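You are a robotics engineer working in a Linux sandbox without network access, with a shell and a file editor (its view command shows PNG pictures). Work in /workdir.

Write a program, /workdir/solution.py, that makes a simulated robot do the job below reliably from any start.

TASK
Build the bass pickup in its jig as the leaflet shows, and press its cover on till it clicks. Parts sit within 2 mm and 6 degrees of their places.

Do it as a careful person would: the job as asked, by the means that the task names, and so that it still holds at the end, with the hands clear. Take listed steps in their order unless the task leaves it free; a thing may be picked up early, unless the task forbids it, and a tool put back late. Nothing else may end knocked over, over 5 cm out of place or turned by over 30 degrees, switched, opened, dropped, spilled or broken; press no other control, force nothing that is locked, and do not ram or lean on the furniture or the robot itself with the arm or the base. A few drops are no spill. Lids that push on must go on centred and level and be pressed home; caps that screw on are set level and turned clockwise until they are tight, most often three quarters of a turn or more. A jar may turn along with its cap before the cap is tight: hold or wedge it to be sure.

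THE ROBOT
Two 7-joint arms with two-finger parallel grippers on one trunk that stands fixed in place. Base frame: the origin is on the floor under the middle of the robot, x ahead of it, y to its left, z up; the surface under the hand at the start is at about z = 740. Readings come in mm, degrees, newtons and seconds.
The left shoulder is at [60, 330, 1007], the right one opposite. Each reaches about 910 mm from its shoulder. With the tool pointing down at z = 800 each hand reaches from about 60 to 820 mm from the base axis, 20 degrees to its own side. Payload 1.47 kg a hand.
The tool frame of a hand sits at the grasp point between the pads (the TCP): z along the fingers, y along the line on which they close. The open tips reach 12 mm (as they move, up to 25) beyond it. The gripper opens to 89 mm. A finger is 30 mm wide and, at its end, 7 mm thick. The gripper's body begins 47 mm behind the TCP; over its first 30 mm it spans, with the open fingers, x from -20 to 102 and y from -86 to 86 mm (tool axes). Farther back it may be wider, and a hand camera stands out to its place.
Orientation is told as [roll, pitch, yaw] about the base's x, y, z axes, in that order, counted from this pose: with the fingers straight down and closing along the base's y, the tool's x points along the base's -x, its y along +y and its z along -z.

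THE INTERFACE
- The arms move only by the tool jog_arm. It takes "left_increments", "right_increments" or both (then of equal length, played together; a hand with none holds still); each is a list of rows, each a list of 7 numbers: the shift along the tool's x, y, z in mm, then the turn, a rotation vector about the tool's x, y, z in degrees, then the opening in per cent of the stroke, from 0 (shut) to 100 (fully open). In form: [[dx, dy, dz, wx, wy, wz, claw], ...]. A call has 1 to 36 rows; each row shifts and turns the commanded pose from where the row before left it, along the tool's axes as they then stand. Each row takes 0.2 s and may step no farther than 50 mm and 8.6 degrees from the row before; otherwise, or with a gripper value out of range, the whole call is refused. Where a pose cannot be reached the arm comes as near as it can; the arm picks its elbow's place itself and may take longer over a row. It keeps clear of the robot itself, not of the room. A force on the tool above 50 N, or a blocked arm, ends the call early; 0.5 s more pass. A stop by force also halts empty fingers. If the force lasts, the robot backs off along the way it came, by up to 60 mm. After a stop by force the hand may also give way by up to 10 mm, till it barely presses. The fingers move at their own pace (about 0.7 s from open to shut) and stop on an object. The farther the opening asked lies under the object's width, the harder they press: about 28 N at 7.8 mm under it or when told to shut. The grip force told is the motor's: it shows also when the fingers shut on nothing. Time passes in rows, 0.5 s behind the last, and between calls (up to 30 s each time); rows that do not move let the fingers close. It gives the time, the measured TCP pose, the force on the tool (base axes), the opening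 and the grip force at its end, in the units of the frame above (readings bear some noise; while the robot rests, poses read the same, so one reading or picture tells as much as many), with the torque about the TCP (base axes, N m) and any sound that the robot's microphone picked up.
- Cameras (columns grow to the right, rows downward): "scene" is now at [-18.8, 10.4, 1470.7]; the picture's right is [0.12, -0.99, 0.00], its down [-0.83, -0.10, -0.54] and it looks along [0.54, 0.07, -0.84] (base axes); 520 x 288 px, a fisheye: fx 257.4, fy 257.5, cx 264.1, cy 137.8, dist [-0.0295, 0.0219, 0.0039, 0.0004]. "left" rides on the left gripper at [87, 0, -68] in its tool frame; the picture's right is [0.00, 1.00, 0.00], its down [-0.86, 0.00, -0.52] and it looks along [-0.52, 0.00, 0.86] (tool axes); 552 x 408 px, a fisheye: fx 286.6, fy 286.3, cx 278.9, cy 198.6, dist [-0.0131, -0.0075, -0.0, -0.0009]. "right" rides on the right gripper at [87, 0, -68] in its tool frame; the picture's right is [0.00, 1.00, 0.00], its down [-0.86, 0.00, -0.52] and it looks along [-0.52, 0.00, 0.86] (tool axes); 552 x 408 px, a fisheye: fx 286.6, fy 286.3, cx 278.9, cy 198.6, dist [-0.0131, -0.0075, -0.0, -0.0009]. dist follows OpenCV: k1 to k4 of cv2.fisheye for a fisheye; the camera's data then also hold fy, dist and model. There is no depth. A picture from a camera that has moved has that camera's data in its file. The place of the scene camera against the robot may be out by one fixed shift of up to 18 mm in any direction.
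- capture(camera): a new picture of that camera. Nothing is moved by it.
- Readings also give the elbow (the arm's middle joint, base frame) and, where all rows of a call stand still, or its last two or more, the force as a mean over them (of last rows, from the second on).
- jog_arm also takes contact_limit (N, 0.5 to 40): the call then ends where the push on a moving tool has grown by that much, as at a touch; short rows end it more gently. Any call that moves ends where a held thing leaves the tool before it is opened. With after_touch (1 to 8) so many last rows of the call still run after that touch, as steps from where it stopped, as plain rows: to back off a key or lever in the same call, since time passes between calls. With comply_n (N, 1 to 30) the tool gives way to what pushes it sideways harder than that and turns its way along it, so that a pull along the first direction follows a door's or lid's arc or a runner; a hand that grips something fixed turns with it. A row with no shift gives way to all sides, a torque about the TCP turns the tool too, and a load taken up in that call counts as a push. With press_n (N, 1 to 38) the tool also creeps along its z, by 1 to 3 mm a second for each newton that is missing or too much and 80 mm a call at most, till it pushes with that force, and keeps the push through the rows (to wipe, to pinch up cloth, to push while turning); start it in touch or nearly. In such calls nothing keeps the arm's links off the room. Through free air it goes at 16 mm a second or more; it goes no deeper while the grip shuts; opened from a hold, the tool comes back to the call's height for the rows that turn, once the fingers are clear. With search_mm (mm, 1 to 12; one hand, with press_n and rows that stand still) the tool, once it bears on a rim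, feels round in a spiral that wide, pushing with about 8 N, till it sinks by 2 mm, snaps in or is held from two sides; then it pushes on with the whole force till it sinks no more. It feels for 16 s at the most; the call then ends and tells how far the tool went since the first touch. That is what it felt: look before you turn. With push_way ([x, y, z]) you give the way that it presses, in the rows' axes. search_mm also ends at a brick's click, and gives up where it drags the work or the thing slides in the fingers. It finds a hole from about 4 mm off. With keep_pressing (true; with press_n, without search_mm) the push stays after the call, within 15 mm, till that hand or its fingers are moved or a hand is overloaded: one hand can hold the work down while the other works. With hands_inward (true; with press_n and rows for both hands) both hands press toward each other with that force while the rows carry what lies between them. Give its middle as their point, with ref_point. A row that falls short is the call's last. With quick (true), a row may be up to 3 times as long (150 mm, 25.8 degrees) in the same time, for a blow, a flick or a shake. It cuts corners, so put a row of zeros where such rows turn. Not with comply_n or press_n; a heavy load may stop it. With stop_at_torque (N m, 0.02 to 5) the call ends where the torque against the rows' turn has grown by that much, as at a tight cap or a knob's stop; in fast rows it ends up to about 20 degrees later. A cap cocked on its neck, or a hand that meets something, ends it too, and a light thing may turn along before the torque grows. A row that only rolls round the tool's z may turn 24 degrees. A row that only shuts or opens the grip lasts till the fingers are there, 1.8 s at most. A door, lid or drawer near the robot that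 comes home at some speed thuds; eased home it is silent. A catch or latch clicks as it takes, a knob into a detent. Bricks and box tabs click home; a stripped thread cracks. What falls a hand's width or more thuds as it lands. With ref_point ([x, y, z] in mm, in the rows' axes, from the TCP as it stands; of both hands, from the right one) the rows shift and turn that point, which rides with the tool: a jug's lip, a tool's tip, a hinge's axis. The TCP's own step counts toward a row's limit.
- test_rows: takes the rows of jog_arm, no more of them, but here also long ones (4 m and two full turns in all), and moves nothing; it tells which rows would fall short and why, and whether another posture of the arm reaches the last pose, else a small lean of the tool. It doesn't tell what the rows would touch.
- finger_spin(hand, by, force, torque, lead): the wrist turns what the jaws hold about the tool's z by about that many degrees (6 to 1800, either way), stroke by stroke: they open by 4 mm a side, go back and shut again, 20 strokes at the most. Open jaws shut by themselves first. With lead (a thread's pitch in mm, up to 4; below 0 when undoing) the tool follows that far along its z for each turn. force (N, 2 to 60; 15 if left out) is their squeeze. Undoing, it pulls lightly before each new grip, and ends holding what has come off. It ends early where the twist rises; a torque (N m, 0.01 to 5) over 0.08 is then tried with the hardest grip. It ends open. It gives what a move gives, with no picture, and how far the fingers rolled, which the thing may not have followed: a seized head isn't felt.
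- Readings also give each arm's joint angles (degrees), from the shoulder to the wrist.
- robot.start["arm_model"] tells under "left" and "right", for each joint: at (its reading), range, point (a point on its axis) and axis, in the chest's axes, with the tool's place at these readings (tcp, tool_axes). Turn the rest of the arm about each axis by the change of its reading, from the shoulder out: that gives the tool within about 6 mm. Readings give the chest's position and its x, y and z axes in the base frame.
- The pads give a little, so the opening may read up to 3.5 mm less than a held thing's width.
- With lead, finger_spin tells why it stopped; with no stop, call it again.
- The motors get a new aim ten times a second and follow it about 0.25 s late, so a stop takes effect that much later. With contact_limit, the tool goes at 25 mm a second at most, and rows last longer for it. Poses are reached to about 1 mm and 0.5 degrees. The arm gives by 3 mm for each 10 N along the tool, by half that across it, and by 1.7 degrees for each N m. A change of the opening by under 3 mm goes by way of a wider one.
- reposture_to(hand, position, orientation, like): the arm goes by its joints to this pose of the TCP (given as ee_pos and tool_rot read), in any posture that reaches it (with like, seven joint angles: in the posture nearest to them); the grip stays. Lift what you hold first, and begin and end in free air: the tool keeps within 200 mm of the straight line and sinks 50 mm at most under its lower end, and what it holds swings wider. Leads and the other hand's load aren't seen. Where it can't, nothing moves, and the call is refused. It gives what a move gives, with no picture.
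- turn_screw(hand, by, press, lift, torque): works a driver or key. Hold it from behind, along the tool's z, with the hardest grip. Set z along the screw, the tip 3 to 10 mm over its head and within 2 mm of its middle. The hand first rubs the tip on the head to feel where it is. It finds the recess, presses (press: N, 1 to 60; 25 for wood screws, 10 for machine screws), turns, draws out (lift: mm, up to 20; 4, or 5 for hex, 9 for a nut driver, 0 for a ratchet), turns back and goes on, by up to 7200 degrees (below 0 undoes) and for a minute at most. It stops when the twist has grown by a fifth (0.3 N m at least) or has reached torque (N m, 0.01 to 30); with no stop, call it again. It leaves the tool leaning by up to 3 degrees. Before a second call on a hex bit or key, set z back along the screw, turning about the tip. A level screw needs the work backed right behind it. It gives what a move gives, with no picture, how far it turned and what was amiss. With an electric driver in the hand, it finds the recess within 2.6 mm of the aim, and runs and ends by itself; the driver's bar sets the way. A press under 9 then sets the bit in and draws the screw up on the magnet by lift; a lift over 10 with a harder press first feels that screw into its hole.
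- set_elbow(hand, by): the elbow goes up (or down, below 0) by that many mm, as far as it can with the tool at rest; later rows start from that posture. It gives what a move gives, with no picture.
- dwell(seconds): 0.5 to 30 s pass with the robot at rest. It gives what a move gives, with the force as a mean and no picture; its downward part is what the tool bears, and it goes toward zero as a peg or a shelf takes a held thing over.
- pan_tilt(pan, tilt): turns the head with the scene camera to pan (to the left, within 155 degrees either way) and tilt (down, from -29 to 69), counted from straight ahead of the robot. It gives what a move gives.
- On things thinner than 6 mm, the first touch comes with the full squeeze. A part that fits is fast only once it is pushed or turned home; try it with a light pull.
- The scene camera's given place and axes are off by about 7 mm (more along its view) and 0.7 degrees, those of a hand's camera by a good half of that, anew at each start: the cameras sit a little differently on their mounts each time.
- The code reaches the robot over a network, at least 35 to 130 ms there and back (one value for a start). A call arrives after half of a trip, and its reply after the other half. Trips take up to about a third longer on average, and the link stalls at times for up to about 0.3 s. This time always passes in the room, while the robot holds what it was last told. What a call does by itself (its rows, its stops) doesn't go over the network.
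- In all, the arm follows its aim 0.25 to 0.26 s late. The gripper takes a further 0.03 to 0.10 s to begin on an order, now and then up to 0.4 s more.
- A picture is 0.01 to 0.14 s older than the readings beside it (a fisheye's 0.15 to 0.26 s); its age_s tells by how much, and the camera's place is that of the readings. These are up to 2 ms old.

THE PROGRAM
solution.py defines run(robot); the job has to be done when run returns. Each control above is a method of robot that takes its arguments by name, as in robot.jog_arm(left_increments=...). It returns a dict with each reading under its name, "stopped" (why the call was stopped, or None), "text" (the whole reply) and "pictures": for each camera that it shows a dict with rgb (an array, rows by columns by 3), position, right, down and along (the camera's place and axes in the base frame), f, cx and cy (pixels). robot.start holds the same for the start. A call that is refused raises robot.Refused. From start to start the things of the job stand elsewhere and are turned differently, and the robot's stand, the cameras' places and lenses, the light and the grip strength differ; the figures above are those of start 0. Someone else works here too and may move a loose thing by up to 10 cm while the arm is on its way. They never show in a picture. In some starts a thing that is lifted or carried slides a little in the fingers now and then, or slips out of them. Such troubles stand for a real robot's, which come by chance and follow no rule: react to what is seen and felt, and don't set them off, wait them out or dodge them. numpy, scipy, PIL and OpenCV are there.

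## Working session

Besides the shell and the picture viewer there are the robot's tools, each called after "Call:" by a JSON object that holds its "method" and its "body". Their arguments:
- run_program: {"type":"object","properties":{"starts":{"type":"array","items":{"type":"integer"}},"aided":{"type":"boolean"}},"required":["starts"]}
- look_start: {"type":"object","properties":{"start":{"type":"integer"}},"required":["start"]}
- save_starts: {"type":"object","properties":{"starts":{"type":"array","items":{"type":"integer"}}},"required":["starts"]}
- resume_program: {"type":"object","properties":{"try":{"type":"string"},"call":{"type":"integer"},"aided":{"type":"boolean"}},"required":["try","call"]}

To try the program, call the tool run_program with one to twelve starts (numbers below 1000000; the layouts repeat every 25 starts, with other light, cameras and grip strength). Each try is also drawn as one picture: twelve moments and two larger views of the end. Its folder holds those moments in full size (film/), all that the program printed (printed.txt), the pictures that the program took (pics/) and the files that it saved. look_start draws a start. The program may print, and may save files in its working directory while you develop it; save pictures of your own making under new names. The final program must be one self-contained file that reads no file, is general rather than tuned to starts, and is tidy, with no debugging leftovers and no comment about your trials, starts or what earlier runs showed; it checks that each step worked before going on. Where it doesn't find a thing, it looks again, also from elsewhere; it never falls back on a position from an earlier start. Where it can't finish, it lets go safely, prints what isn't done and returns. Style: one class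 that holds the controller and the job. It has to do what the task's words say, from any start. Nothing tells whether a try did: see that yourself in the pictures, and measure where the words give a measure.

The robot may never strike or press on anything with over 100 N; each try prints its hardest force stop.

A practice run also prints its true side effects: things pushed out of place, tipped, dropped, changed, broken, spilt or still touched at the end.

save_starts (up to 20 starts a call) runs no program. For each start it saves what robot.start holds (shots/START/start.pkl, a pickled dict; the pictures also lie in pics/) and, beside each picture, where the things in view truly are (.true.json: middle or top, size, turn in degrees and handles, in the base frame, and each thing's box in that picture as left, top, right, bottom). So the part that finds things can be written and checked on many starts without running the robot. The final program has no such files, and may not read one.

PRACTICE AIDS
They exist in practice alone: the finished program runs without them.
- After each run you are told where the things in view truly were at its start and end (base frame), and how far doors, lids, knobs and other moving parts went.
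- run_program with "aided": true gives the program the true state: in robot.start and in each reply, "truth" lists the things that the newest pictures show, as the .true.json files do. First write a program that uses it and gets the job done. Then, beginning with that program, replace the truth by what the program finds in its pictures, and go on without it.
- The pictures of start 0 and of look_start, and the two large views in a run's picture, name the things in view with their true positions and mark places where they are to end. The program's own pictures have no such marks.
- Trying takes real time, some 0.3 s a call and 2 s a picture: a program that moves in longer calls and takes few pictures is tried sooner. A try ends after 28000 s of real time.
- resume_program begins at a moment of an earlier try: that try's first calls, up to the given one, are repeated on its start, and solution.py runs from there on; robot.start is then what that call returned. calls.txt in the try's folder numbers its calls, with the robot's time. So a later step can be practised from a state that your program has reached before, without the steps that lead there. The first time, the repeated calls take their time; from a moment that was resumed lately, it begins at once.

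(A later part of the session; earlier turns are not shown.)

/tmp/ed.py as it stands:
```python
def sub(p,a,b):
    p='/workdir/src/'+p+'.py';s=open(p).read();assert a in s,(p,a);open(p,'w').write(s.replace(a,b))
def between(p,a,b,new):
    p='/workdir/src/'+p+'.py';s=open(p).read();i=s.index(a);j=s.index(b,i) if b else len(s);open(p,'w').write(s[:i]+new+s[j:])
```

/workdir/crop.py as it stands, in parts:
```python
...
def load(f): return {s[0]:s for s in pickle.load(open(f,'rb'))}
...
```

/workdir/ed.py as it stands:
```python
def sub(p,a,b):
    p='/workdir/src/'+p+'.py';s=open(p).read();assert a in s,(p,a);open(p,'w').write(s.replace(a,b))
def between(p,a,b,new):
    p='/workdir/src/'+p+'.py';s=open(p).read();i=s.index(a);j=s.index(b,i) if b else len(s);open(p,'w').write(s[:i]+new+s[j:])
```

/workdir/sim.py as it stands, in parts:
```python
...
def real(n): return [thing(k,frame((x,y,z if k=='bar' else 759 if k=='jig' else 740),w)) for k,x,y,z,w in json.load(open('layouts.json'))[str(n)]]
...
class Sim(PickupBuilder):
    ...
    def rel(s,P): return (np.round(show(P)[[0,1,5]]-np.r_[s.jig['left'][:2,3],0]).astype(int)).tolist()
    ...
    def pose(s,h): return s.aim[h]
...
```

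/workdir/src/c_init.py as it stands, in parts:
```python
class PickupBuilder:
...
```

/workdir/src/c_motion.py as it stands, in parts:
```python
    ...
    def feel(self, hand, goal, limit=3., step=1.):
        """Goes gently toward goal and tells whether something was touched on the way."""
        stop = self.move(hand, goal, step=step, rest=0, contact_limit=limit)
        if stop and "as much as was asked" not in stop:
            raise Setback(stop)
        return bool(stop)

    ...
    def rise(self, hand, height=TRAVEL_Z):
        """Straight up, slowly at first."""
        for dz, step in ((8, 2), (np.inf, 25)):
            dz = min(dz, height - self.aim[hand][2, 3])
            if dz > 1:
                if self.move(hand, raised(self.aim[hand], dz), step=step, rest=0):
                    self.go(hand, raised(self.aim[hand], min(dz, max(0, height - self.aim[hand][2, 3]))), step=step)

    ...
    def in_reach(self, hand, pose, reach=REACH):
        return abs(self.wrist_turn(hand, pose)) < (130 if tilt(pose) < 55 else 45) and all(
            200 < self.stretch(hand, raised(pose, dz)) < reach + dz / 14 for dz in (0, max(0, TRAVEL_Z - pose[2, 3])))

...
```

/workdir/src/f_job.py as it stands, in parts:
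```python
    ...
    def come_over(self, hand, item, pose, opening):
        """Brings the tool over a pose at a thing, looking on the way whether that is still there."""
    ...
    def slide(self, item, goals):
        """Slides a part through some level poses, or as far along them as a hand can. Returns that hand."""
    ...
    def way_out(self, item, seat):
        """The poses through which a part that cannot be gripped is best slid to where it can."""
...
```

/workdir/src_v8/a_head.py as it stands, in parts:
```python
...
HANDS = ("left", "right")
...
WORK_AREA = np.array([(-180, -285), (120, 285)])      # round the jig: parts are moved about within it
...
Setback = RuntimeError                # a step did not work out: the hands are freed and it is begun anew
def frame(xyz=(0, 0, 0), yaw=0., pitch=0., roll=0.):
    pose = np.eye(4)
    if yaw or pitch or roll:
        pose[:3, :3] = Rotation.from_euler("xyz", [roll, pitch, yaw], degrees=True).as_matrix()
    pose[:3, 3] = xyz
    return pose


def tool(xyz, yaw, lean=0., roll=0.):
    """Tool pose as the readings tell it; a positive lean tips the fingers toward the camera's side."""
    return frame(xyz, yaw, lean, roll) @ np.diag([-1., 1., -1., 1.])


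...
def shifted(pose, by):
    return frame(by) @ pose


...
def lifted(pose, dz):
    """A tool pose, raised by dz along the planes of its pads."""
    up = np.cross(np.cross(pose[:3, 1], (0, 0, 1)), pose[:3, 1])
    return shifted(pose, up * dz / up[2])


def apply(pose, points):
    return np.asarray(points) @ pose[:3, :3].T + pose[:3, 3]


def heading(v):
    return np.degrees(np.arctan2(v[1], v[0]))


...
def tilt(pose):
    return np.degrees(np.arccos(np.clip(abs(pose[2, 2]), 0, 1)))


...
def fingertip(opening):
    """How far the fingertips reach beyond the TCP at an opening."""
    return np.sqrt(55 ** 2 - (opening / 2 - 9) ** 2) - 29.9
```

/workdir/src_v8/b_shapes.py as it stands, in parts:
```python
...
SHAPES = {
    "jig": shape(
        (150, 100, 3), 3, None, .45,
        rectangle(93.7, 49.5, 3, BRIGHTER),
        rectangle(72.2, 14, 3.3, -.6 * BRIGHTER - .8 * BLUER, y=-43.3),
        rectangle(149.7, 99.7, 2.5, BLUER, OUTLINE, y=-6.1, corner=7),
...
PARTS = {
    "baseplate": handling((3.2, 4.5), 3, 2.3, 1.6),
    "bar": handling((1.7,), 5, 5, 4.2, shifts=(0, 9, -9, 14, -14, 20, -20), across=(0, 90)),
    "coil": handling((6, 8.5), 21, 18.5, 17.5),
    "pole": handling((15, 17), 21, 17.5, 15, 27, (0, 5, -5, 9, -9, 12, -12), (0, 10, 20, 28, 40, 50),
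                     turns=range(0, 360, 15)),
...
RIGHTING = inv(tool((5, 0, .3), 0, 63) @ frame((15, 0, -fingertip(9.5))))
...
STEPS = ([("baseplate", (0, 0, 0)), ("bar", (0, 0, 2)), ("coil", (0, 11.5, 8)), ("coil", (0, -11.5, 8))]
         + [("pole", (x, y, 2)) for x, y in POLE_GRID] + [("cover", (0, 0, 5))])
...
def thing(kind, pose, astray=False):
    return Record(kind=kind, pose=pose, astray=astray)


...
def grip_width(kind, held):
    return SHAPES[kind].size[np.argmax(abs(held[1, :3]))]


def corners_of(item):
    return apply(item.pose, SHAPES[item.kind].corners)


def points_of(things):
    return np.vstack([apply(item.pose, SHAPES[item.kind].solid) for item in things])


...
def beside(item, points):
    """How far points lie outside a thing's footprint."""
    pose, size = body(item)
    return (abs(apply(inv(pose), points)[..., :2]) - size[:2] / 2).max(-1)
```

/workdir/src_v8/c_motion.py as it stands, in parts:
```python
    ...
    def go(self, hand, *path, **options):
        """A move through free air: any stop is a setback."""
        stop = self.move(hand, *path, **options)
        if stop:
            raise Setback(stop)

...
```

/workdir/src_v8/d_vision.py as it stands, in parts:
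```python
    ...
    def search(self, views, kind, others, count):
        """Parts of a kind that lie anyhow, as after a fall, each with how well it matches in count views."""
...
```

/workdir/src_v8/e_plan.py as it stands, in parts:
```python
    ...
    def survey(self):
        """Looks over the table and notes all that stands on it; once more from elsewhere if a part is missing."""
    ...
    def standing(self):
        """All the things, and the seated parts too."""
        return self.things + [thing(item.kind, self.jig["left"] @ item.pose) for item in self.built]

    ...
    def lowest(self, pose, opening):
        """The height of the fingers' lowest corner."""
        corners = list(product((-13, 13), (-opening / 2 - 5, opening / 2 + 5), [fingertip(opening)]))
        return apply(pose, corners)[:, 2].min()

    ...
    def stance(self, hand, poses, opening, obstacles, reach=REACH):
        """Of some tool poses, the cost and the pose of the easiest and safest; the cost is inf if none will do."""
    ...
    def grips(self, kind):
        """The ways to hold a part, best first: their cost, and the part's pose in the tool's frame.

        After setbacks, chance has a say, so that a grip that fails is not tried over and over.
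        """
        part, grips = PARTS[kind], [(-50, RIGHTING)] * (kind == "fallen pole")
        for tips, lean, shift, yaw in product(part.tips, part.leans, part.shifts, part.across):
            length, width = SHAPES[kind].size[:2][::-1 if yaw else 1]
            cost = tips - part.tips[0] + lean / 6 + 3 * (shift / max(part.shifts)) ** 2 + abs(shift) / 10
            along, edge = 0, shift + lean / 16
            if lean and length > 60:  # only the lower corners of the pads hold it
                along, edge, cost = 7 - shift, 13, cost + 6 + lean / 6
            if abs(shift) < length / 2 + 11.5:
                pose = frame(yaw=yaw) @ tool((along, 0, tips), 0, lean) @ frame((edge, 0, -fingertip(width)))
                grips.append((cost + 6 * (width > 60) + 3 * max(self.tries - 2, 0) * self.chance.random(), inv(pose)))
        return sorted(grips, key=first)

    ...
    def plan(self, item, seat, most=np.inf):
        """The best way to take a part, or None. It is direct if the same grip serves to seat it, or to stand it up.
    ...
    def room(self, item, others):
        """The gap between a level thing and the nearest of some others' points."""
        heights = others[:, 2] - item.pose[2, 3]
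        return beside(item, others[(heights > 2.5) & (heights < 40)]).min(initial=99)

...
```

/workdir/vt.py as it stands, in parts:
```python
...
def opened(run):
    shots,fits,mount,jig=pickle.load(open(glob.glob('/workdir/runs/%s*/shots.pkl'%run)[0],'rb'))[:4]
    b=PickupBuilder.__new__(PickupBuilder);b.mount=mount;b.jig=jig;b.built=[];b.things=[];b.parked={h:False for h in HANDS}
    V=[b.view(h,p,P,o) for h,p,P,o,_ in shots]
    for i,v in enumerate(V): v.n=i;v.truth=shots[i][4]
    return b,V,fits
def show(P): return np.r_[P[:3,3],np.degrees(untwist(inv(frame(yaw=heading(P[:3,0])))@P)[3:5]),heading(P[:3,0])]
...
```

View /workdir/v/a.png

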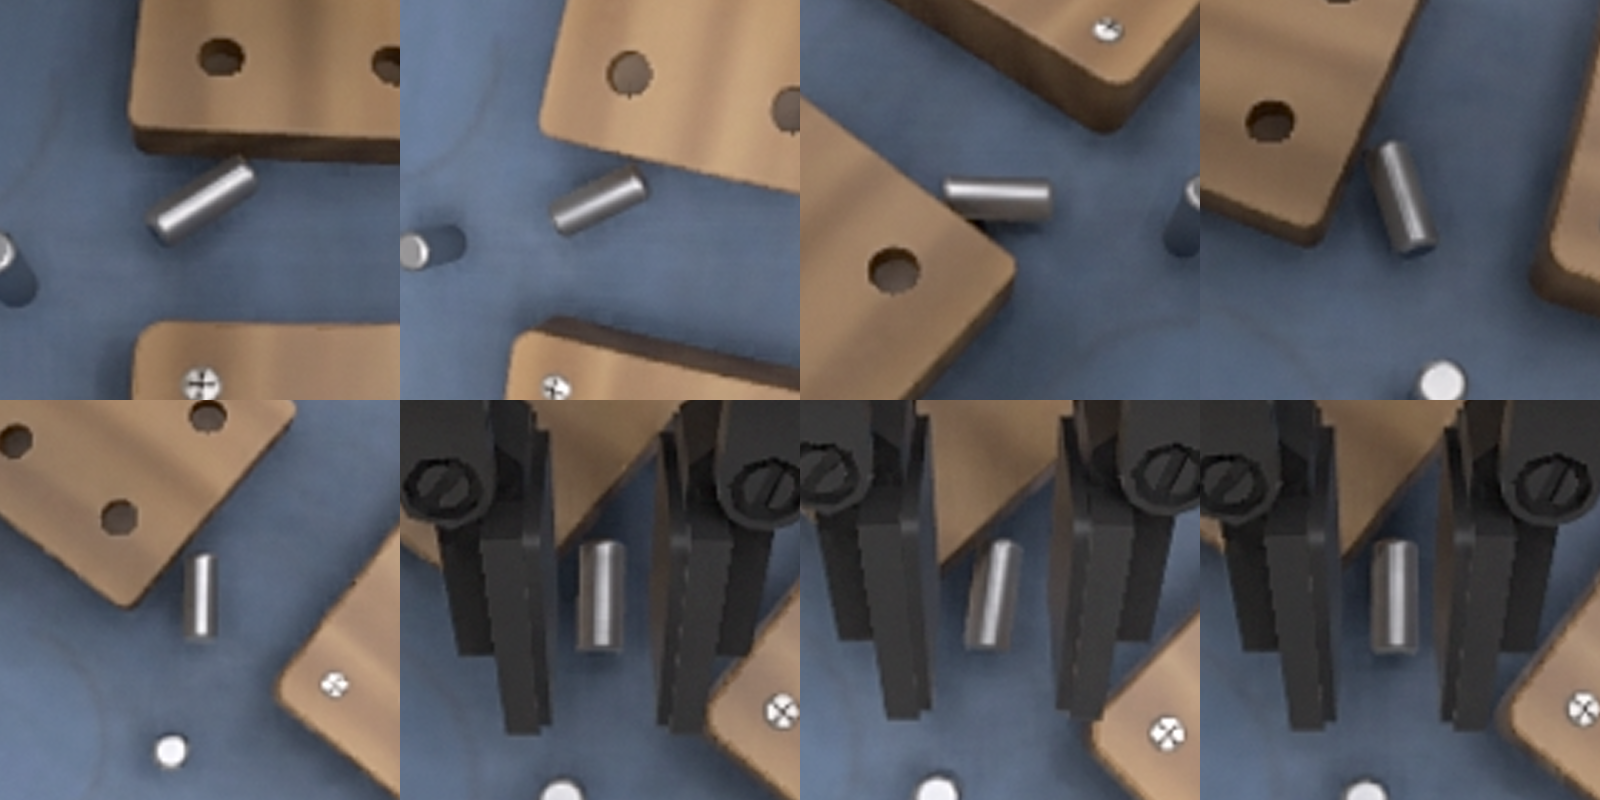

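```bash
cd /workdir; cat > g1.py <<'E'
from vt import *
b=PickupBuilder.__new__(PickupBuilder);b.tries=1;b.chance=np.random.default_rng(0)
for k in PARTS:
    L,W,H=SHAPES[k].size;out=[]
    for c,h in b.grips(k):
        across=abs(h[1,0])>.9;w=grip_width(k,h)
        if k=='fallen pole' and not across: P=[(x,0,4.75) for x in np.arange(-11.5,11.6,.25)];u=.25
        elif k=='fallen pole': P=[(0,y,4.75+z) for y in np.arange(-4,4.1,.25) for z in np.arange(-4,4.1,.25) if y*y+z*z<16];u=1/16
        elif k=='pole': P=[(0,0,z) for z in np.arange(0,23.6,.25)];u=.25
        elif across: P=[(0,y,z) for y in np.arange(-W/2,W/2,.25) for z in np.arange(0,H,.25)];u=1/16
        else: P=[(x,0,z) for x in np.arange(-L/2,L/2,.5) for z in np.arange(0,8 if k=='baseplate' else H,.25)];u=1/8
        q=apply(h,P);cov=((abs(q[:,0])<14)&(q[:,2]<fingertip(w))).sum()*u
        low=b.lowest(inv(h),w)
        if low>-1.5 or k=='fallen pole': out.append((round(cov,1),'X' if across else '-',round(tilt(h)),round(c,1),round(low,1)))
    print(k,len(out),[tuple(map(str,o)) for o in sorted(out)[:4]] if k!='fallen pole' else '')
    if k=='fallen pole':
        for a in '-X':
            for l in sorted({o[2] for o in out}): print(a,l,' '.join('%g/%g/%g'%(o[0],o[3],o[4]) for o in out if o[1]==a and o[2]==l and o[4]>-1.5))
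E
python3 g1.py; cat sim.py | head -70
```

```text
baseplate 50 [('17.4', '-', '30', '17.3', '4.5'), ('17.4', '-', '30', '19.0', '4.5'), ('17.4', '-', '30', '19.0', '4.5'), ('17.4', '-', '30', '22.1', '4.5')]
bar 51 [('11.4', 'X', '30', '13.9', '3.1'), ('14.7', 'X', '22', '12.5', '2.6'), ('17.6', 'X', '15', '11.4', '2.2'), ('20.4', 'X', '8', '10.2', '1.9')]
coil 50 [('27.4', '-', '30', '18.5', '8.5'), ('27.4', '-', '30', '20.2', '8.5'), ('27.4', '-', '30', '20.2', '8.5'), ('27.4', '-', '30', '23.3', '8.5')]
pole 83 [('5.2', '-', '50', '14.5', '18.6'), ('5.8', '-', '40', '12.9', '18.0'), ('6.5', '-', '0', '2.0', '17.0'), ('6.5', '-', '0', '3.0', '17.0')]
cover 50 [('124.1', '-', '30', '20.6', '10.0'), ('124.1', '-', '30', '20.6', '10.0'), ('124.1', '-', '30', '23.8', '10.0'), ('124.1', '-', '30', '23.8', '10.0')]
fallen bar 57 [('7.9', 'X', '30', '13.9', '7.9'), ('9.4', 'X', '22', '12.5', '7.4'), ('10.8', 'X', '15', '11.4', '7.0'), ('11.7', 'X', '0', '8.9', '6.5')]
fallen coil 50 [('62.8', '-', '30', '21.0', '15.0'), ('62.8', '-', '30', '22.6', '15.0'), ('62.8', '-', '30', '22.6', '15.0'), ('62.8', '-', '30', '25.8', '15.0')]
fallen pole 129 
- 0 23.2/0/1.5 19.5/0.9/1.5 19.5/0.9/1.5 23.2/1.3/2.8 19.5/2.2/2.8 19.5/2.2/2.8 14/2.2/1.5 14/2.2/1.5 11/3.2/1.5 11/3.2/1.5 14/3.5/2.8 14/3.5/2.8 11/4.5/2.8 11/4.5/2.8 6.5/4.9/1.5 6.5/4.9/1.5 6.5/6.2/2.8 6.5/6.2/2.8
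- 12 23.2/2/-1 19.8/2.9/0.2 20.8/3.3/0.3 17/4.2/1.5 20.2/4.2/-1 14/4.2/1.3 11/5.2/2 11.2/5.5/2.6 8.2/6.5/3.3 6.5/6.9/2.9 3.8/8.2/4.2
- 24 16/4.9/-0.7 12.2/6.2/0.6 10/6.2/1.5 6.8/7.2/2.7 6.2/7.5/2.8 3/8.5/4 1.8/8.9/4.6 0/10.2/5.9
- 38 13.8/7.2/-1.3 11/8.5/-0 6.8/8.6/2 3/9.5/3.9 4/9.9/3.3 0.2/10.8/5.2 0/11.2/6.7 0/12.5/8
- 63 9/-50/2.1
X 0 46.8/0/1.5 46.8/0.9/1.5 46.8/0.9/1.5 39.1/1.3/2.8 39.1/2.2/2.8 39.1/2.2/2.8 39.6/2.2/1.5 39.6/2.2/1.5 19/3.2/1.5 19/3.2/1.5 32.8/3.5/2.8 32.8/3.5/2.8 15.9/4.5/2.8 15.9/4.5/2.8
X 12 47/2/-1 47/2.9/0.2 39.3/3.3/0.3 39.3/4.2/1.5 39.3/4.2/-1 40.2/4.2/1.3 19.3/5.2/2 31.9/5.5/2.6 14.7/6.5/3.3
X 24 45.9/4.9/-0.7 38.5/6.2/0.6 38.5/6.2/1.5 18.2/7.2/2.7 29.3/7.5/2.8 12.3/8.5/4
X 38 43.6/7.2/-1.3 36.8/8.5/-0 35.2/8.6/2 16.1/9.5/3.9 25.6/9.9/3.3 9.3/10.8/5.2
X 63 
"""planner-only simulation: python3 sim.py real | a b [jigx jigy]"""
from vt import *
import json,collections,traceback
from multiprocessing import Pool
def gap(i,j):
    p=points_of([j]);q=points_of([i])
    return min(beside(i,p[p[:,2]<775]).min(),beside(j,q[q[:,2]<775]).min() if j.kind!='leaflet' else 99)
def layout(seed,at=None):
    r=np.random.default_rng(seed)
    while 1:
        with suppress(StopIteration): return layout1(r,at)
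def layout1(r,at):
    U=r.uniform
    J=np.array([r.choice([575,625,675,725],p=[.15,.33,.4,.12]),r.choice([-90,-40,10,60,110])],float)
    if at: J=np.array(at,float)
    T=[thing('jig',frame((*J,759),-90)),thing('holder',frame((*(J+(10,-190)),740),-90))]
    def put(k,xr,yr,wr=(0,180)):
        for _ in range(300):
            i=thing(k,frame((*(J+(U(*xr),U(*yr))),740),U(*wr)));c=corners_of(i)[:,:2]-J
            if k!='leaflet':
                L=[t for t in T if t.kind=='leaflet'][0];q=apply(inv(L.pose),corners_of(i))
                if ((abs(q[:,0])<225)&(q[:,1]>-15)).any() or c[:,0].min()<-228 or c[:,1].max()>334: continue
                if min(norm(i.pose[:2,3]-s[:2]) for s in SHOULDER.values())>(810 if k=='pole' else 765): continue
            if all(gap(i,t)>(0 if t.kind=='jig' and k in('coil','pole') else 15) for t in T): T.append(i);return i
        raise StopIteration
    put('leaflet',(112,178),(-105,110),(-100,-72));R=put('rest',(-185,-104),(-97,68),(65,120));T.append(thing('bar',raised(R.pose,14)))
    put('baseplate',(-180,90),(60,270));put('cover',(-160,145),(-355,-105))
    for _ in range(2): put('coil',(-190,115),(-60,295))
    for _ in range(8): put('pole',(-225,175),(-375,200))
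    return T
def real(n): return [thing(k,frame((x,y,z if k=='bar' else 759 if k=='jig' else 740),w)) for k,x,y,z,w in json.load(open('layouts.json'))[str(n)]]
class Halt(BaseException): pass
class Sim(PickupBuilder):
    def __init__(s,T,seed=0):
        s.things=T;s.jig={h:T[0].pose for h in HANDS};s.parked={h:False for h in HANDS};s.todo=list(STEPS);s.built=[];s.load=None;s.tries=0
        s.chance=np.random.default_rng(0);s.rng=np.random.default_rng(seed);s.ev=[];s.heard='click';s.aim={h:tool(PARK[h],180) for h in HANDS};s.lost=np.eye(4)
        M=frame((87,0,-68));s.mount={h:M for h in HANDS};s.surveyed=[];s.hard=[]
    def use(s,h): s.parked={k:k!=h for k in HANDS}
    def say(s,*a): s.ev.append(' '.join(map(str,a)))
    def rel(s,P): return (np.round(show(P)[[0,1,5]]-np.r_[s.jig['left'][:2,3],0]).astype(int)).tolist()
    def survey(s): pass
    def clicked(s): return True
    def find_jig(s): pass
    def park(s,h): s.parked[h]=True
    def free_hands(s):
        if s.load: s.things.append(thing(s.load.kind,s.load.origin));s.load=None
    def bare(s,item,*a):
        c=apply(item.pose,SHAPES[item.kind].corners[::2]+np.sign(SHAPES[item.kind].corners[::2])*8)
        d=c[:,:2]-s.jig['left'][:2,3]
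        return d[:,0].min()>-228 and d[:,1].max()<336 and all(beside(t,c).min()>5 for t in s.things if t.kind not in('leaflet',) and t not in a)
    def travel(s,h,goal,opening=None): s.use(h);s.aim[h]=goal
    def go(s,h,*p,**k): s.aim[h]=p[-1] if p else s.aim[h]
    def move(s,h,*p,**k): s.aim[h]=p[-1] if p else s.aim[h]
    def feel(s,h,goal,*a,**k): s.aim[h]=goal;return False
    def rise(s,*a): pass
    def set_fingers(s,*a): pass
    def pose(s,h): return s.aim[h]
    def see_load(s): pass
    def let_go(s): s.load=None
    def come_over(s,h,item,pose,opening): s.use(h);s.aim[h]=pose;return pose
    def inspect(s,h,kind,seat): return thing(kind,seat)
    def take(s,p):
        s.use(p.hand);s.things=[t for t in s.things if t is not p.item];s.load=Record(kind=p.item.kind,hand=p.hand,pose=p.held,origin=p.item.pose)
        s.hard.append((p.item.kind,p.cost,s.clearance(p.pose,grip_width(p.item.kind,p.held)+p.margin,s.obstacles(p.item))))
        if tilt(p.pose)>3 and p.item.kind!='pole': s.say('lean',p.item.kind,round(tilt(p.pose)))
    def put_down(s,seat):
        k=s.load.kind;o=s.load.origin;super().put_down(seat);s.say('put',k,s.rel(o),'->',s.rel(s.things[-1].pose))
    def slide(s,item,goals,*a):
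        h=super().slide(item,goals,*a)
        if any(t is item for t in s.things):
```

```bash
cd /workdir; cat fp.py | cut -c1-220; python3 - <<'E'
import glob,re
for f in sorted(glob.glob('runs/0*/log.txt')):
    L=open(f).read().split('\n')
    for i,l in enumerate(L):
        if ' slide <kind=fallen pole' in l:
            n=[[float(x) for x in g.split()] for g in re.findall(r'\[([-\d. ]+)\]',l)]
            nx=next((m for m in L[i:] if '-> find_stray' in m),'')
            q=re.findall(r'\[([-\d. ]+)\]',nx)
            print(f[5:-8],n[0][:3],n[0][5],'->',n[-1][:2],len(n),'got',q[0].split()[:3] if q else None)
        if ' take <item=<kind=fallen pole' in l:
            h=re.search(r'held=\[([^\]]+)\]',l).group(1).split();nx=next((m for m in L[i:] if ' shut ' in m or 'SETBACK' in m),'')
            if 'direct=False' in l: print('   take',f[5:-8],h,nx.split()[1:3])
E
```

```text
import sys,glob,re,pickle,numpy as np
NAME=dict(cover='pickup cover',baseplate='pickup baseplate',coil='wound coil',pole='pole piece',bar='ferrite bar')
res={}
for pat in sys.argv[1:]:
  for d in sorted(glob.glob('runs/%s*'%pat)):
    try: sh,_,_,_,st=pickle.load(open(d+'/shots.pkl','rb'))
    except Exception as e: continue
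    L=[l for l in open(d+'/log.txt') if '  search ' in l]
    for l,(kind,ids,others,c,lost) in zip(L,st):
        m=re.search(r't \d+ (\d\.\d+) \[(.*)\]',l)
        if not m or c!=4: continue
        p=np.array(m.group(2).split(),float);q=float(m.group(1))
        T=[t for i in ids for t in sh[i][4] if t['name']==NAME[kind.split()[-1]]]
        t=min(T,key=lambda t:np.hypot(*(p[:2]-t['centre'][:2])),default=None)
        dd=np.hypot(*(p[:2]-t['centre'][:2])) if t else 99
        ok=dd<5 and (t['tilt']>50 and t['tilt']<130)==('fallen' in kind)
        res.setdefault((kind,bool(ok)),[]).append(q)
for k in sorted(res): print(k,len(res[k]),sorted(res[k])[:14] if k[1] else sorted(res[k])[::-1][:14])
   take 026_start25 ['-0.', '0.', '26.44', '180.', '0.', '180.'] ['shut', '9.10']
   take 026_start27 ['-0.', '0.', '26.44', '180.', '0.', '180.'] ['SETBACK', 'in']
   take 026_start27 ['-0.', '0.', '26.44', '180.', '0.', '180.'] ['SETBACK', 'in']
   take 026_start27 ['-6.', '-0.', '26.52', '180.', '0.', '-90.'] ['SETBACK', 'in']
   take 026_start27 ['-0.', '0.', '26.44', '180.', '0.', '180.'] ['SETBACK', 'in']
   take 026_start27 ['-0.', '-0.', '26.52', '180.', '0.', '-90.'] ['SETBACK', 'in']
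026_start30 [649.66, 45.13, 773.75] 90.19 -> [676.66, -1.64] 2 got ['600.12', '-67.41', '747.61']
   take 026_start30 ['-11.5', '-0.', '26.52', '180.', '0.', '-90.'] ['shut', '24.10']
026_start30 [640.01, -2.99, 758.17] 90.76 -> [627.51, -73.9] 2 got ['638.3', '-29.35', '740.18']
   take 026_start30 ['-6.', '0.', '26.44', '180.', '0.', '180.'] ['SETBACK', 'in']
026_start30 [640.13, -2.94, 757.44] 91.11 -> [627.63, -73.84] 2 got ['640.06', '-2.68', '757.03']
   take 027_start33 ['-0.', '0.', '26.44', '180.', '0.', '180.'] ['shut', '9.30']
   take 028_start34 ['-0.', '0.', '26.44', '180.', '0.', '180.'] ['SETBACK', 'in']
028_start34 [761.99, 240.85, 740.2] 74.58 -> [743.99, 209.68] 2 got ['762.08', '241.58', '740.2']
028_start34 [762.08, 241.58, 740.2] 74.95 -> [728.25, 253.89] 2 got ['755.71', '242.44', '740.2']
   take 028_start34 ['-11.5', '0.', '27.74', '180.', '0.', '180.'] ['shut', '9.30']
   take 028_start35 ['-0.', '0.', '27.74', '180.', '0.', '180.'] ['shut', '8.90']
   take 028_start35 ['-0.', '0.', '27.74', '180.', '0.', '180.'] ['shut', '9.20']
   take 028_start36 ['-6.', '0.', '27.74', '180.', '0.', '180.'] ['shut', '0.30']
   take 028_start36 ['-6.', '0.', '27.74', '180.', '0.', '180.'] ['shut', '9.20']
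   take 028_start36 ['-0.', '0.', '27.74', '180.', '0.', '180.'] ['shut', '9.70']
   take 035_start50 ['6.', '0.', '27.74', '180.', '0.', '180.'] ['shut', '9.60']
   take 035_start50 ['6.', '0.', '27.74', '180.', '0.', '180.'] ['shut', '9.10']
   take 035_start51 ['-6.', '0.', '27.74', '180.', '0.', '180.'] ['shut', '9.30']
035_start51 [702.91, -141.58, 739.81] 159.9 -> [738.91, -141.58] 2 got ['712.6', '-130.27', '739.81']
035_start51 [712.6, -130.27, 739.81] 110.87 -> [740.18, -153.41] 2 got ['719.83', '-128.25', '739.81']
   take 035_start51 ['6.', '0.', '27.74', '180.', '0.', '180.'] ['shut', '9.10']
035_start52 [573.97, -41.01, 739.35] 139.61 -> [501.97, -41.01] 2 got ['586.34', '-26.83', '739.35']
035_start52 [586.34, -26.83, 739.35] 132.51 -> [518.69, -51.45] 2 got ['582.81', '-32.09', '739.35']
   take 035_start52 ['-11.5', '0.', '26.44', '180.', '0.', '180.'] ['shut', '9.40']
   take 035_start52 ['11.5', '0.', '26.44', '180.', '0.', '180.'] ['shut', '9.30']
   take 035_start55 ['6.', '0.', '27.74', '180.', '0.', '180.'] ['shut', '9.00']
035_start55 [741.13, -208.28, 739.48] 85.07 -> [707.3, -195.97] 2 got ['733.45', '-207.42', '739.48']
035_start55 [733.45, -207.42, 739.48] 85.27 -> [716.53, -201.26] 2 got ['726.47', '-205.89', '739.48']
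   take 035_start55 ['-0.', '0.', '27.74', '180.', '0.', '180.'] ['shut', '9.00']
035_start58 [624.59, -122.79, 739.53] 165.5 -> [621.47, -140.52] 2 got ['622.96', '-132.57', '739.53']
   take 035_start58 ['-0.', '0.', '26.44', '180.', '0.', '180.'] ['shut', '9.30']
   take 036_start75 ['-6.', '0.', '27.74', '180.', '0.', '180.'] ['shut', '9.20']
   take 036_start77 ['-0.', '0.', '27.74', '180.', '0.', '180.'] ['shut', '9.30']
   take 036_start77 ['-0.', '0.', '27.74', '180.', '0.', '180.'] ['shut', '9.20']
   take 036_start78 ['-0.', '0.', '27.74', '180.', '0.', '180.'] ['shut', '9.10']
   take 036_start78 ['-0.', '0.', '27.74', '180.', '0.', '180.'] ['shut', '9.50']
   take 036_start78 ['-1.06', '0.', '26.4', '179.01', '0.', '180.'] ['shut', '9.20']
   take 036_start79 ['11.5', '0.', '27.74', '180.', '0.', '180.'] ['shut', '9.00']
   take 036_start79 ['-0.', '0.', '27.74', '180.', '0.', '180.'] ['shut', '9.10']
   take 036_start80 ['-6.', '0.', '27.74', '180.', '0.', '180.'] ['shut', '9.20']
   take 036_start80 ['-6.', '0.', '27.74', '180.', '0.', '180.'] ['shut', '8.90']
   take 036_start80 ['6.', '0.', '27.74', '180.', '0.', '180.'] ['shut', '9.60']
   take 036_start81 ['-0.', '0.', '27.74', '180.', '0.', '180.'] ['shut', '9.00']
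   take 036_start82 ['-0.', '0.', '27.74', '180.', '0.', '180.'] ['shut', '9.00']
   take 036_start82 ['6.', '0.', '26.44', '180.', '0.', '180.'] ['shut', '9.60']
   take 039_start150 ['14.5', '-0.', '26.52', '180.', '0.', '-90.'] ['shut', '23.60']
   take 039_start150 ['-6.', '0.', '26.44', '180.', '0.', '180.'] ['shut', '9.40']
   take 039_start150 ['-6.', '-0.', '27.82', '180.', '0.', '-90.'] ['shut', '24.30']
   take 039_start152 ['-21.11', '0.', '26.31', '176.07', '0.', '180.'] ['shut', '0.10']
   take 039_start152 ['-12.83', '0.', '27.67', '179.01', '0.', '180.'] ['shut', '9.00']
   take 039_start153 ['-6.', '0.', '27.74', '180.', '0.', '180.'] ['shut', '9.20']
   take 039_start154 ['-0.', '0.', '27.74', '180.', '0.', '180.'] ['shut', '9.20']
   take 039_start154 ['-0.', '0.', '27.74', '180.', '0.', '180.'] ['shut', '9.20']
   take 039_start155 ['-0.', '0.', '26.44', '180.', '0.', '180.'] ['shut', '9.40']
   take 039_start155 ['-0.', '-0.', '27.82', '180.', '0.', '-90.'] ['shut', '24.10']
   take 039_start156 ['-11.5', '-0.', '26.52', '180.', '0.', '-90.'] ['shut', '24.50']
   take 039_start157 ['-0.', '0.', '27.74', '180.', '0.', '180.'] ['shut', '9.30']
   take 039_start157 ['-17.14', '0.', '27.49', '176.07', '0.', '180.'] ['shut', '9.50']
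   take 039_start157 ['-11.5', '0.', '27.74', '180.', '0.', '180.'] ['shut', '9.10']
   take 039_start158 ['-0.', '0.', '27.74', '180.', '0.', '180.'] ['shut', '9.00']
   take 039_start158 ['19.', '0.', '26.44', '-179.46', '-0.', '180.'] ['shut', '9.20']
   take 039_start159 ['-11.5', '-0.', '27.82', '180.', '0.', '-90.'] ['shut', '23.90']
   take 039_start160 ['-6.', '0.', '26.44', '180.', '0.', '180.'] ['shut', '9.20']
   take 043_start37 ['14.5', '-0.', '26.52', '180.', '0.', '-90.'] ['shut', '24.00']
   take 046_start203 ['-0.', '0.', '26.44', '180.', '0.', '180.'] ['shut', '9.10']
   take 046_start207 ['-17.14', '0.', '27.49', '176.07', '0.', '180.'] ['shut', '9.10']
   take 047_start214 ['-0.', '0.', '26.44', '180.', '0.', '180.'] ['shut', '9.10']
   take 047_start217 ['6.', '0.', '27.74', '180.', '0.', '180.'] ['shut', '0.00']
   take 047_start217 ['-6.', '-0.', '27.82', '180.', '0.', '-90.'] ['shut', '24.30']
   take 047_start221 ['-8.11', '-0.', '26.39', '-156.', '-0.', '-90.'] ['shut', '23.80']
   take 047_start222 ['-0.', '0.', '26.44', '180.', '0.', '180.'] ['shut', '9.50']
   take 047_start223 ['-0.', '-0.', '26.52', '180.', '0.', '-90.'] ['shut', '23.80']
   take 047_start230 ['-0.', '0.', '27.74', '180.', '0.', '180.'] ['shut', '9.50']
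   take 047_start232 ['-0.', '0.', '26.44', '180.', '0.', '180.'] ['shut', '9.40']
   take 047_start232 ['-13.61', '0.', '26.31', '176.07', '0.', '180.'] ['shut', '9.00']
   take 052_start207 ['-12.56', '0.', '26.4', '179.01', '0.', '180.'] ['shut', '9.50']
   take 054_start201 ['-0.', '0.', '26.44', '180.', '0.', '180.'] ['shut', '9.00']
054_start203 [658.21, -94.01, 740.04] 37.85 -> [683.21, -94.01] 6 got ['660.47', '-94.95', '740.04']
054_start203 [660.47, -94.95, 740.04] 38.21 -> [685.47, -89.95] 6 got ['659.36', '-94.77', '740.04']
054_start203 [659.36, -94.77, 740.04] 36.65 -> [674.36, -94.77] 4 got ['659.52', '-94.41', '740.04']
   take 054_start203 ['-23.1', '0.', '27.14', '170.19', '0.', '180.'] ['shut', '0.00']
   take 054_start203 ['-23.1', '0.', '27.14', '170.19', '0.', '180.'] ['shut', '0.00']
   take 054_start203 ['-23.1', '0.', '27.14', '170.19', '0.', '180.'] ['shut', '0.30']
   take 054_start203 ['-23.1', '0.', '27.14', '170.19', '0.', '180.'] ['shut', '0.10']
   take 054_start203 ['-22.3', '0.', '26.12', '170.19', '0.', '180.'] ['shut', '0.00']
   take 054_start203 ['-22.3', '0.', '26.12', '170.19', '0.', '180.'] ['shut', '0.10']
054_start203 [654.4, -89.05, 739.47] 37.33 -> [679.4, -94.05] 6 got ['656.36', '-91.32', '740.04']
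054_start203 [656.36, -91.32, 740.04] 36.82 -> [681.36, -96.32] 6 got ['662.02', '-96.32', '740.04']
```

```bash
cd /workdir; python3 - <<'E'
from ed import *
sub('e_plan','''            if lean and length > 60:  # only the lower corners of the pads hold it
                along, edge, cost = 7 - shift, 13, cost + 6 + lean / 6
''','''            if lean and length > 20:  # only the lower corners of the pads hold it
                along, edge, cost = np.clip(7 - shift, 3 - length / 2, length / 2 - 1), 13, cost + 6 + lean / 6
''')
E
cat > fm.py <<'E'
from sim import *
def case(seed):
    r=np.random.default_rng(seed);T=real(seed%24);T=[t for t in T if t.kind not in('baseplate','bar','coil')]
    P=[t for t in T if t.kind=='pole'];P.sort(key=lambda t:t.pose[0,3]);n=r.integers(0,min(8,len(P)))
    T=[t for t in T if not any(t is p for p in P[:n+1])];s=Sim(T);s.tries=1
    s.built=[thing(k,frame(p)) for k,p in STEPS[:4+n]];J=T[0].pose[:3,3];others=points_of(T)
    def free(i): c=corners_of(i)[::2];c=np.vstack([c,apply(i.pose,[(x,y,0) for x in (-6,0,6) for y in(-4.7,4.7)])]);return all(beside(t,c).min()>0 for t in T if t.kind!='leaflet') and s.room(i,others)>0 and c[:,0].min()-J[0]>-228
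    while 1:
        t=r.uniform();p=P[n].pose[:2,3]*t+(1-t)*J[:2]+r.normal(0,20,2);i=thing('fallen pole',frame((*p,740),r.uniform(0,360)),True)
        if free(i): break
    for _ in range(int(r.exponential(30))):
        j=thing(i.kind,i.pose@frame((0,1,0)),True)
        if not free(j): break
        i=j
    s.things.append(i);return s,i,frame(STEPS[4+n][1])
def one(seed):
    s,i,seat=case(seed);p=s.plan(i,seat)
    near=sorted((round(float(beside(i,points_of([t])).min())),t.kind) for t in s.things if t is not i)[:2]
    return seed,None if p is None else ('R' if p.held is RIGHTING else round(tilt(p.held))),s.rel(i.pose),near
if __name__=='__main__':
    with Pool(2) as p: R=p.map(one,range(int(sys.argv[1])))
    print(collections.Counter(r[1] for r in R))
    for r in R:
        if r[1] is None: print(r)
E
cat > d8.py <<'E'
from vt import *
b,V,F=opened('054_start203');st=pickle.load(open('keep203.pkl','rb'))[4]
b.tries=2;b.chance=np.random.default_rng(0)
o=[s for s in st if s[0]=='fallen pole'][0][2]
for P in (frame((658.2,-94,740.04),37.85),frame((659.5,-94.4,740.04),37.8),frame((661,-97,740.04),38),frame((654.4,-89,740.04),37.3)):
    i=thing('fallen pole',P,True);b.things=[thing(k,p) for k,p in o]+[i];p=b.plan(i,np.eye(4));print(p and (p.hand,show(p.held),tilt(p.held),p.margin,p.cost))
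E
python3 d8.py; time python3 fm.py 400
```

```text
None
None
None
None
Counter({0: 255, 'R': 54, 12: 39, 24: 22, None: 17, 38: 13})
(32, None, [172, 154, -61], [(16, 'leaflet'), (147, 'jig')])
(57, None, [-80, -24, -18], [(1, 'pole'), (9, 'jig')])
(121, None, [-9, -98, -146], [(5, 'holder'), (9, 'jig')])
(133, None, [-69, -1, -145], [(1, 'jig'), (5, 'rest')])
(141, None, [-45, -146, -166], [(5, 'holder'), (6, 'cover')])
(183, None, [169, -100, -82], [(1, 'leaflet'), (104, 'jig')])
(186, None, [-68, -15, -140], [(0, 'jig'), (3, 'pole')])
(203, None, [-64, -34, -103], [(1, 'jig'), (11, 'rest')])
(206, None, [14, -93, -39], [(5, 'jig'), (7, 'holder')])
(209, None, [2, -88, 50], [(1, 'jig'), (11, 'holder')])
(276, None, [16, -103, -150], [(1, 'holder'), (13, 'jig')])
(301, None, [-103, -86, 5], [(0, 'rest'), (9, 'pole')])
(356, None, [-78, -48, 146], [(3, 'rest'), (8, 'jig')])
(369, None, [19, -100, 60], [(1, 'holder'), (9, 'jig')])
(373, None, [-63, 10, -97], [(1, 'jig'), (16, 'rest')])
(390, None, [150, -78, -119], [(-4, 'leaflet'), (28, 'pole')])
(396, None, [67, -110, -34], [(0, 'pole'), (12, 'holder')])
real	0m10.696s
user	0m19.189s
sys	0m0.070s
```

```bash
cd /workdir; python3 - <<'E'
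from ed import *
between('f_job','''    def drag(self, item, seat):''','''    # ------------------------------------------------------------------ assembling''','''    def lanes(self, item):
        """The straight ways from a fallen pole to more open table: cost, a frame with x along the way, length."""
        others = points_of([other for other in self.standing() if other is not item])
        others = others[abs(others[:, 2] - item.pose[2, 3] - 21) < 18.5, :2]
        low, high = WORK_AREA + (self.jig["left"] - item.pose)[:2, 3]
        for yaw in range(0, 360, 15):
            lane, costs = frame(item.pose[:3, 3], heading(self.jig["left"][:3, 0]) + yaw), {}
            for length in range(5, 100, 5):
                way = length * lane[:2, 0]
                gap = norm(others - lane[:2, 3] - way, axis=1).min()
                if gap < 4 or (way < low.clip(max=-12)).any() or (way > high.clip(min=12)).any():
                    break
                if length >= 20:
                    costs[length] = length / 10 + max(32 - gap, 0)
            if costs:
                yield min(costs.values()) + 2 * self.tries * self.chance.random(), lane, min(costs, key=costs.get)

    def sweep(self, item):
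        """Pushes a fallen pole ahead of the shut fingers, as it would roll from under them. Tells whether it could."""
        best = np.inf, None, None, None
        for toil, lane, length in sorted(self.lanes(item), key=first):
            way = (length + 18) * lane[:3, 0]
            obstacles = self.obstacles(thing(item.kind, shifted(lane, way / 3)),
                                       [other for other in self.standing() if other is not item])
            obstacles = np.vstack([points_of([item])] + [obstacles - share * way for share in np.linspace(0, 1, 10)])
            for lean, turn, aside, hand in product((0, 20, 40), (90, 270, 0, 180), (0, -4, 4, -8, 8, -12, 12), HANDS):
                broad = turn % 180 and not lean
                cost = toil + lean / 5 + 4 * (not broad) + aside ** 2 / (50 if broad else 12)
                pose = lane @ tool((-30, aside, 2.5), turn, lean) @ frame((13 * (lean > 0), 0, -fingertip(0)))
                if cost + 1.5 < best[0] and self.in_reach(hand, shifted(pose, way)):
                    best = min(best, (cost + self.stance(hand, [pose], 0, obstacles)[0], hand, pose, way), key=first)
        _, hand, pose, way = best
        if hand:
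            self.come_over(hand, item, pose, 0)
            self.go(hand, lifted(pose, self.aim[hand][2, 3] - pose[2, 3] - 4), step=3)
            if not self.feel(hand, pose, step=1.5):
                self.feel(hand, shifted(pose, way), 4, 3)
                self.lost = shifted(item.pose, .7 * way)
            self.rise(hand)
        return bool(hand)

    def drag(self, item, seat):
        """Brings a part that cannot be gripped to where it can."""
        if item.kind != "fallen pole" or not self.sweep(item):
            goals = self.way_out(item, seat)
            if not goals:
                raise Setback(f"the {item.kind} cannot be slid to where it can be gripped")
            self.slide(item, goals[:10])
        self.survey()

''')
E
cat > fm2.py <<'E'
from fm import *
def two(seed):
    s,i,seat=case(seed)
    if s.plan(i,seat): return None
    t=time.time();got=[]
    s.feel=lambda h,g,*a,**k:got.append((h,g))
    ok=s.sweep(i);t=time.time()-t
    near=sorted((round(float(beside(i,points_of([t_])).min())),t_.kind) for t_ in s.things if t_ is not i)[:2]
    s.things=[x for x in s.things if x.kind!='pole'];alone=bool(s.plan(i,seat));ok2=alone or s.sweep(i)
    return seed,s.rel(i.pose),near,ok and (got[0][0],round(tilt(got[0][1])),np.round((got[1][1]-got[0][1])[:2,3]).tolist()),'alone',alone,ok2,round(t,1)
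if __name__=='__main__':
    with Pool(2) as p: R=[r for r in p.map(two,range(int(sys.argv[1]))) if r]
    print(len(R),sum(bool(r[3]) for r in R),sum(bool(r[3] or r[6]) for r in R))
    for r in R:
        if not r[3] or len(sys.argv)>2: print(r)
E
cat >> d8.py <<'E'
    got=[];b.come_over=lambda *a:0;b.go=b.rise=lambda *a,**k:0;b.aim={h:np.eye(4) for h in HANDS};b.feel=lambda h,g,*a,**k:got.append((h,show(g)));print(b.sweep(i),got)
    b.things=[t for t in b.things if t.kind!='pole'];print(bool(b.plan(i,np.eye(4))))
E
python3 d8.py; time python3 fm2.py 800 v
```

```text
None
True [('left', array([ 693.  ,  -94.97,  769.88, -177.27,   -0.  ,  -14.89])), ('left', array([ 641.78,  -81.36,  769.88, -177.27,   -0.  ,  -14.89]))]
False
None
True [('left', array([ 694.3 ,  -95.37,  769.88, -177.27,   -0.  ,  -14.89])), ('left', array([ 643.08,  -81.76,  769.88, -177.27,   -0.  ,  -14.89]))]
False
None
True [('left', array([ 696.36, -103.48,  769.88,  177.27,   -0.  ,  -29.89])), ('left', array([659.08, -82.05, 769.88, 177.27,  -0.  , -29.89]))]
True
None
True [('right', array([684.42, -92.84, 766.9 , 180.  ,   0.  , -14.89])), ('right', array([647.7 , -83.08, 766.9 , 180.  ,   0.  , -14.89]))]
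False
36 25 32
(32, [172, 154, -61], [(16, 'leaflet'), (147, 'jig')], False, 'alone', False, False, 0.2)
(57, [-80, -24, -18], [(1, 'pole'), (9, 'jig')], False, 'alone', True, True, 2.1)
(121, [-9, -98, -146], [(5, 'holder'), (9, 'jig')], ('right', 0, [-83.0, 0.0]), 'alone', False, True, 0.2)
(133, [-69, -1, -145], [(1, 'jig'), (5, 'rest')], ('left', 0, [0.0, 113.0]), 'alone', False, True, 0.6)
(141, [-45, -146, -166], [(5, 'holder'), (6, 'cover')], ('right', 20, [10.0, -37.0]), 'alone', False, True, 0.5)
(183, [169, -100, -82], [(1, 'leaflet'), (104, 'jig')], ('right', 40, [10.0, -37.0]), 'alone', False, True, 0.2)
(186, [-68, -15, -140], [(0, 'jig'), (3, 'pole')], False, 'alone', True, True, 1.0)
(203, [-64, -34, -103], [(1, 'jig'), (11, 'rest')], False, 'alone', False, False, 1.5)
(206, [14, -93, -39], [(5, 'jig'), (7, 'holder')], ('right', 0, [68.0, -0.0]), 'alone', False, True, 0.2)
(209, [2, -88, 50], [(1, 'jig'), (11, 'holder')], ('left', 0, [-108.0, 0.0]), 'alone', False, True, 0.4)
(276, [16, -103, -150], [(1, 'holder'), (13, 'jig')], ('right', 0, [-88.0, 0.0]), 'alone', False, True, 0.2)
(301, [-103, -86, 5], [(0, 'rest'), (9, 'pole')], False, 'alone', True, True, 0.4)
(356, [-78, -48, 146], [(3, 'rest'), (8, 'jig')], False, 'alone', True, True, 1.1)
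(369, [19, -100, 60], [(1, 'holder'), (9, 'jig')], ('left', 20, [78.0, 0.0]), 'alone', False, True, 0.2)
(373, [-63, 10, -97], [(1, 'jig'), (16, 'rest')], ('left', 0, [0.0, 113.0]), 'alone', False, True, 0.9)
(390, [150, -78, -119], [(-4, 'leaflet'), (28, 'pole')], False, 'alone', False, True, 0.2)
(396, [67, -110, -34], [(0, 'pole'), (12, 'holder')], ('right', 0, [0.0, 43.0]), 'alone', True, True, 0.5)
(404, [55, -52, 121], [(1, 'jig'), (34, 'leaflet')], ('left', 20, [-0.0, -63.0]), 'alone', False, True, 0.4)
(421, [-68, -51, -126], [(1, 'jig'), (4, 'rest')], ('left', 0, [-0.0, -73.0]), 'alone', False, True, 0.1)
(436, [-37, -142, -124], [(1, 'holder'), (5, 'cover')], False, 'alone', False, False, 0.5)
(454, [-47, -160, 67], [(7, 'holder'), (10, 'pole')], ('right', 20, [10.0, -37.0]), 'alone', True, True, 0.5)
(462, [39, -88, 50], [(1, 'jig'), (9, 'holder')], ('right', 0, [53.0, -0.0]), 'alone', False, True, 0.2)
(472, [-38, -130, -110], [(1, 'holder'), (17, 'pole')], False, 'alone', True, True, 0.7)
(496, [-74, 6, 89], [(1, 'rest'), (13, 'jig')], ('left', 20, [10.0, 37.0]), 'alone', False, True, 0.6)
(504, [137, 69, -88], [(1, 'leaflet'), (87, 'jig')], ('left', 40, [-28.0, 104.0]), 'alone', False, True, 0.2)
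(514, [142, 41, -78], [(-3, 'leaflet'), (84, 'jig')], ('left', 40, [10.0, 37.0]), 'alone', False, True, 0.2)
(525, [156, -70, -48], [(0, 'leaflet'), (71, 'pole')], ('right', 40, [-22.0, 85.0]), 'alone', False, True, 0.2)
(583, [-30, -109, -132], [(5, 'holder'), (5, 'pole')], False, 'alone', True, True, 1.3)
(596, [36, -88, -54], [(1, 'jig'), (12, 'holder')], ('left', 20, [43.0, -0.0]), 'alone', False, True, 0.3)
(603, [-63, -81, 2], [(1, 'jig'), (2, 'cover')], False, 'alone', False, False, 1.2)
(629, [15, -103, 137], [(0, 'holder'), (12, 'jig')], ('right', 0, [83.0, 0.0]), 'alone', False, True, 0.1)
(661, [-73, -32, 45], [(1, 'rest'), (4, 'jig')], ('right', 0, [-0.0, -98.0]), 'alone', False, True, 0.1)
(683, [158, -25, -125], [(-4, 'leaflet'), (74, 'jig')], ('right', 40, [-0.0, -38.0]), 'alone', False, True, 0.2)
(697, [23, -103, 135], [(0, 'holder'), (12, 'jig')], ('right', 0, [73.0, -0.0]), 'alone', False, True, 0.1)
(736, [9, -103, 151], [(1, 'holder'), (13, 'jig')], ('right', 0, [88.0, -0.0]), 'alone', False, True, 0.1)
(799, [1, -99, 35], [(5, 'holder'), (9, 'jig')], ('right', 0, [88.0, -0.0]), 'alone', False, True, 0.1)
real	0m36.629s
user	1m5.949s
sys	0m3.372s
```

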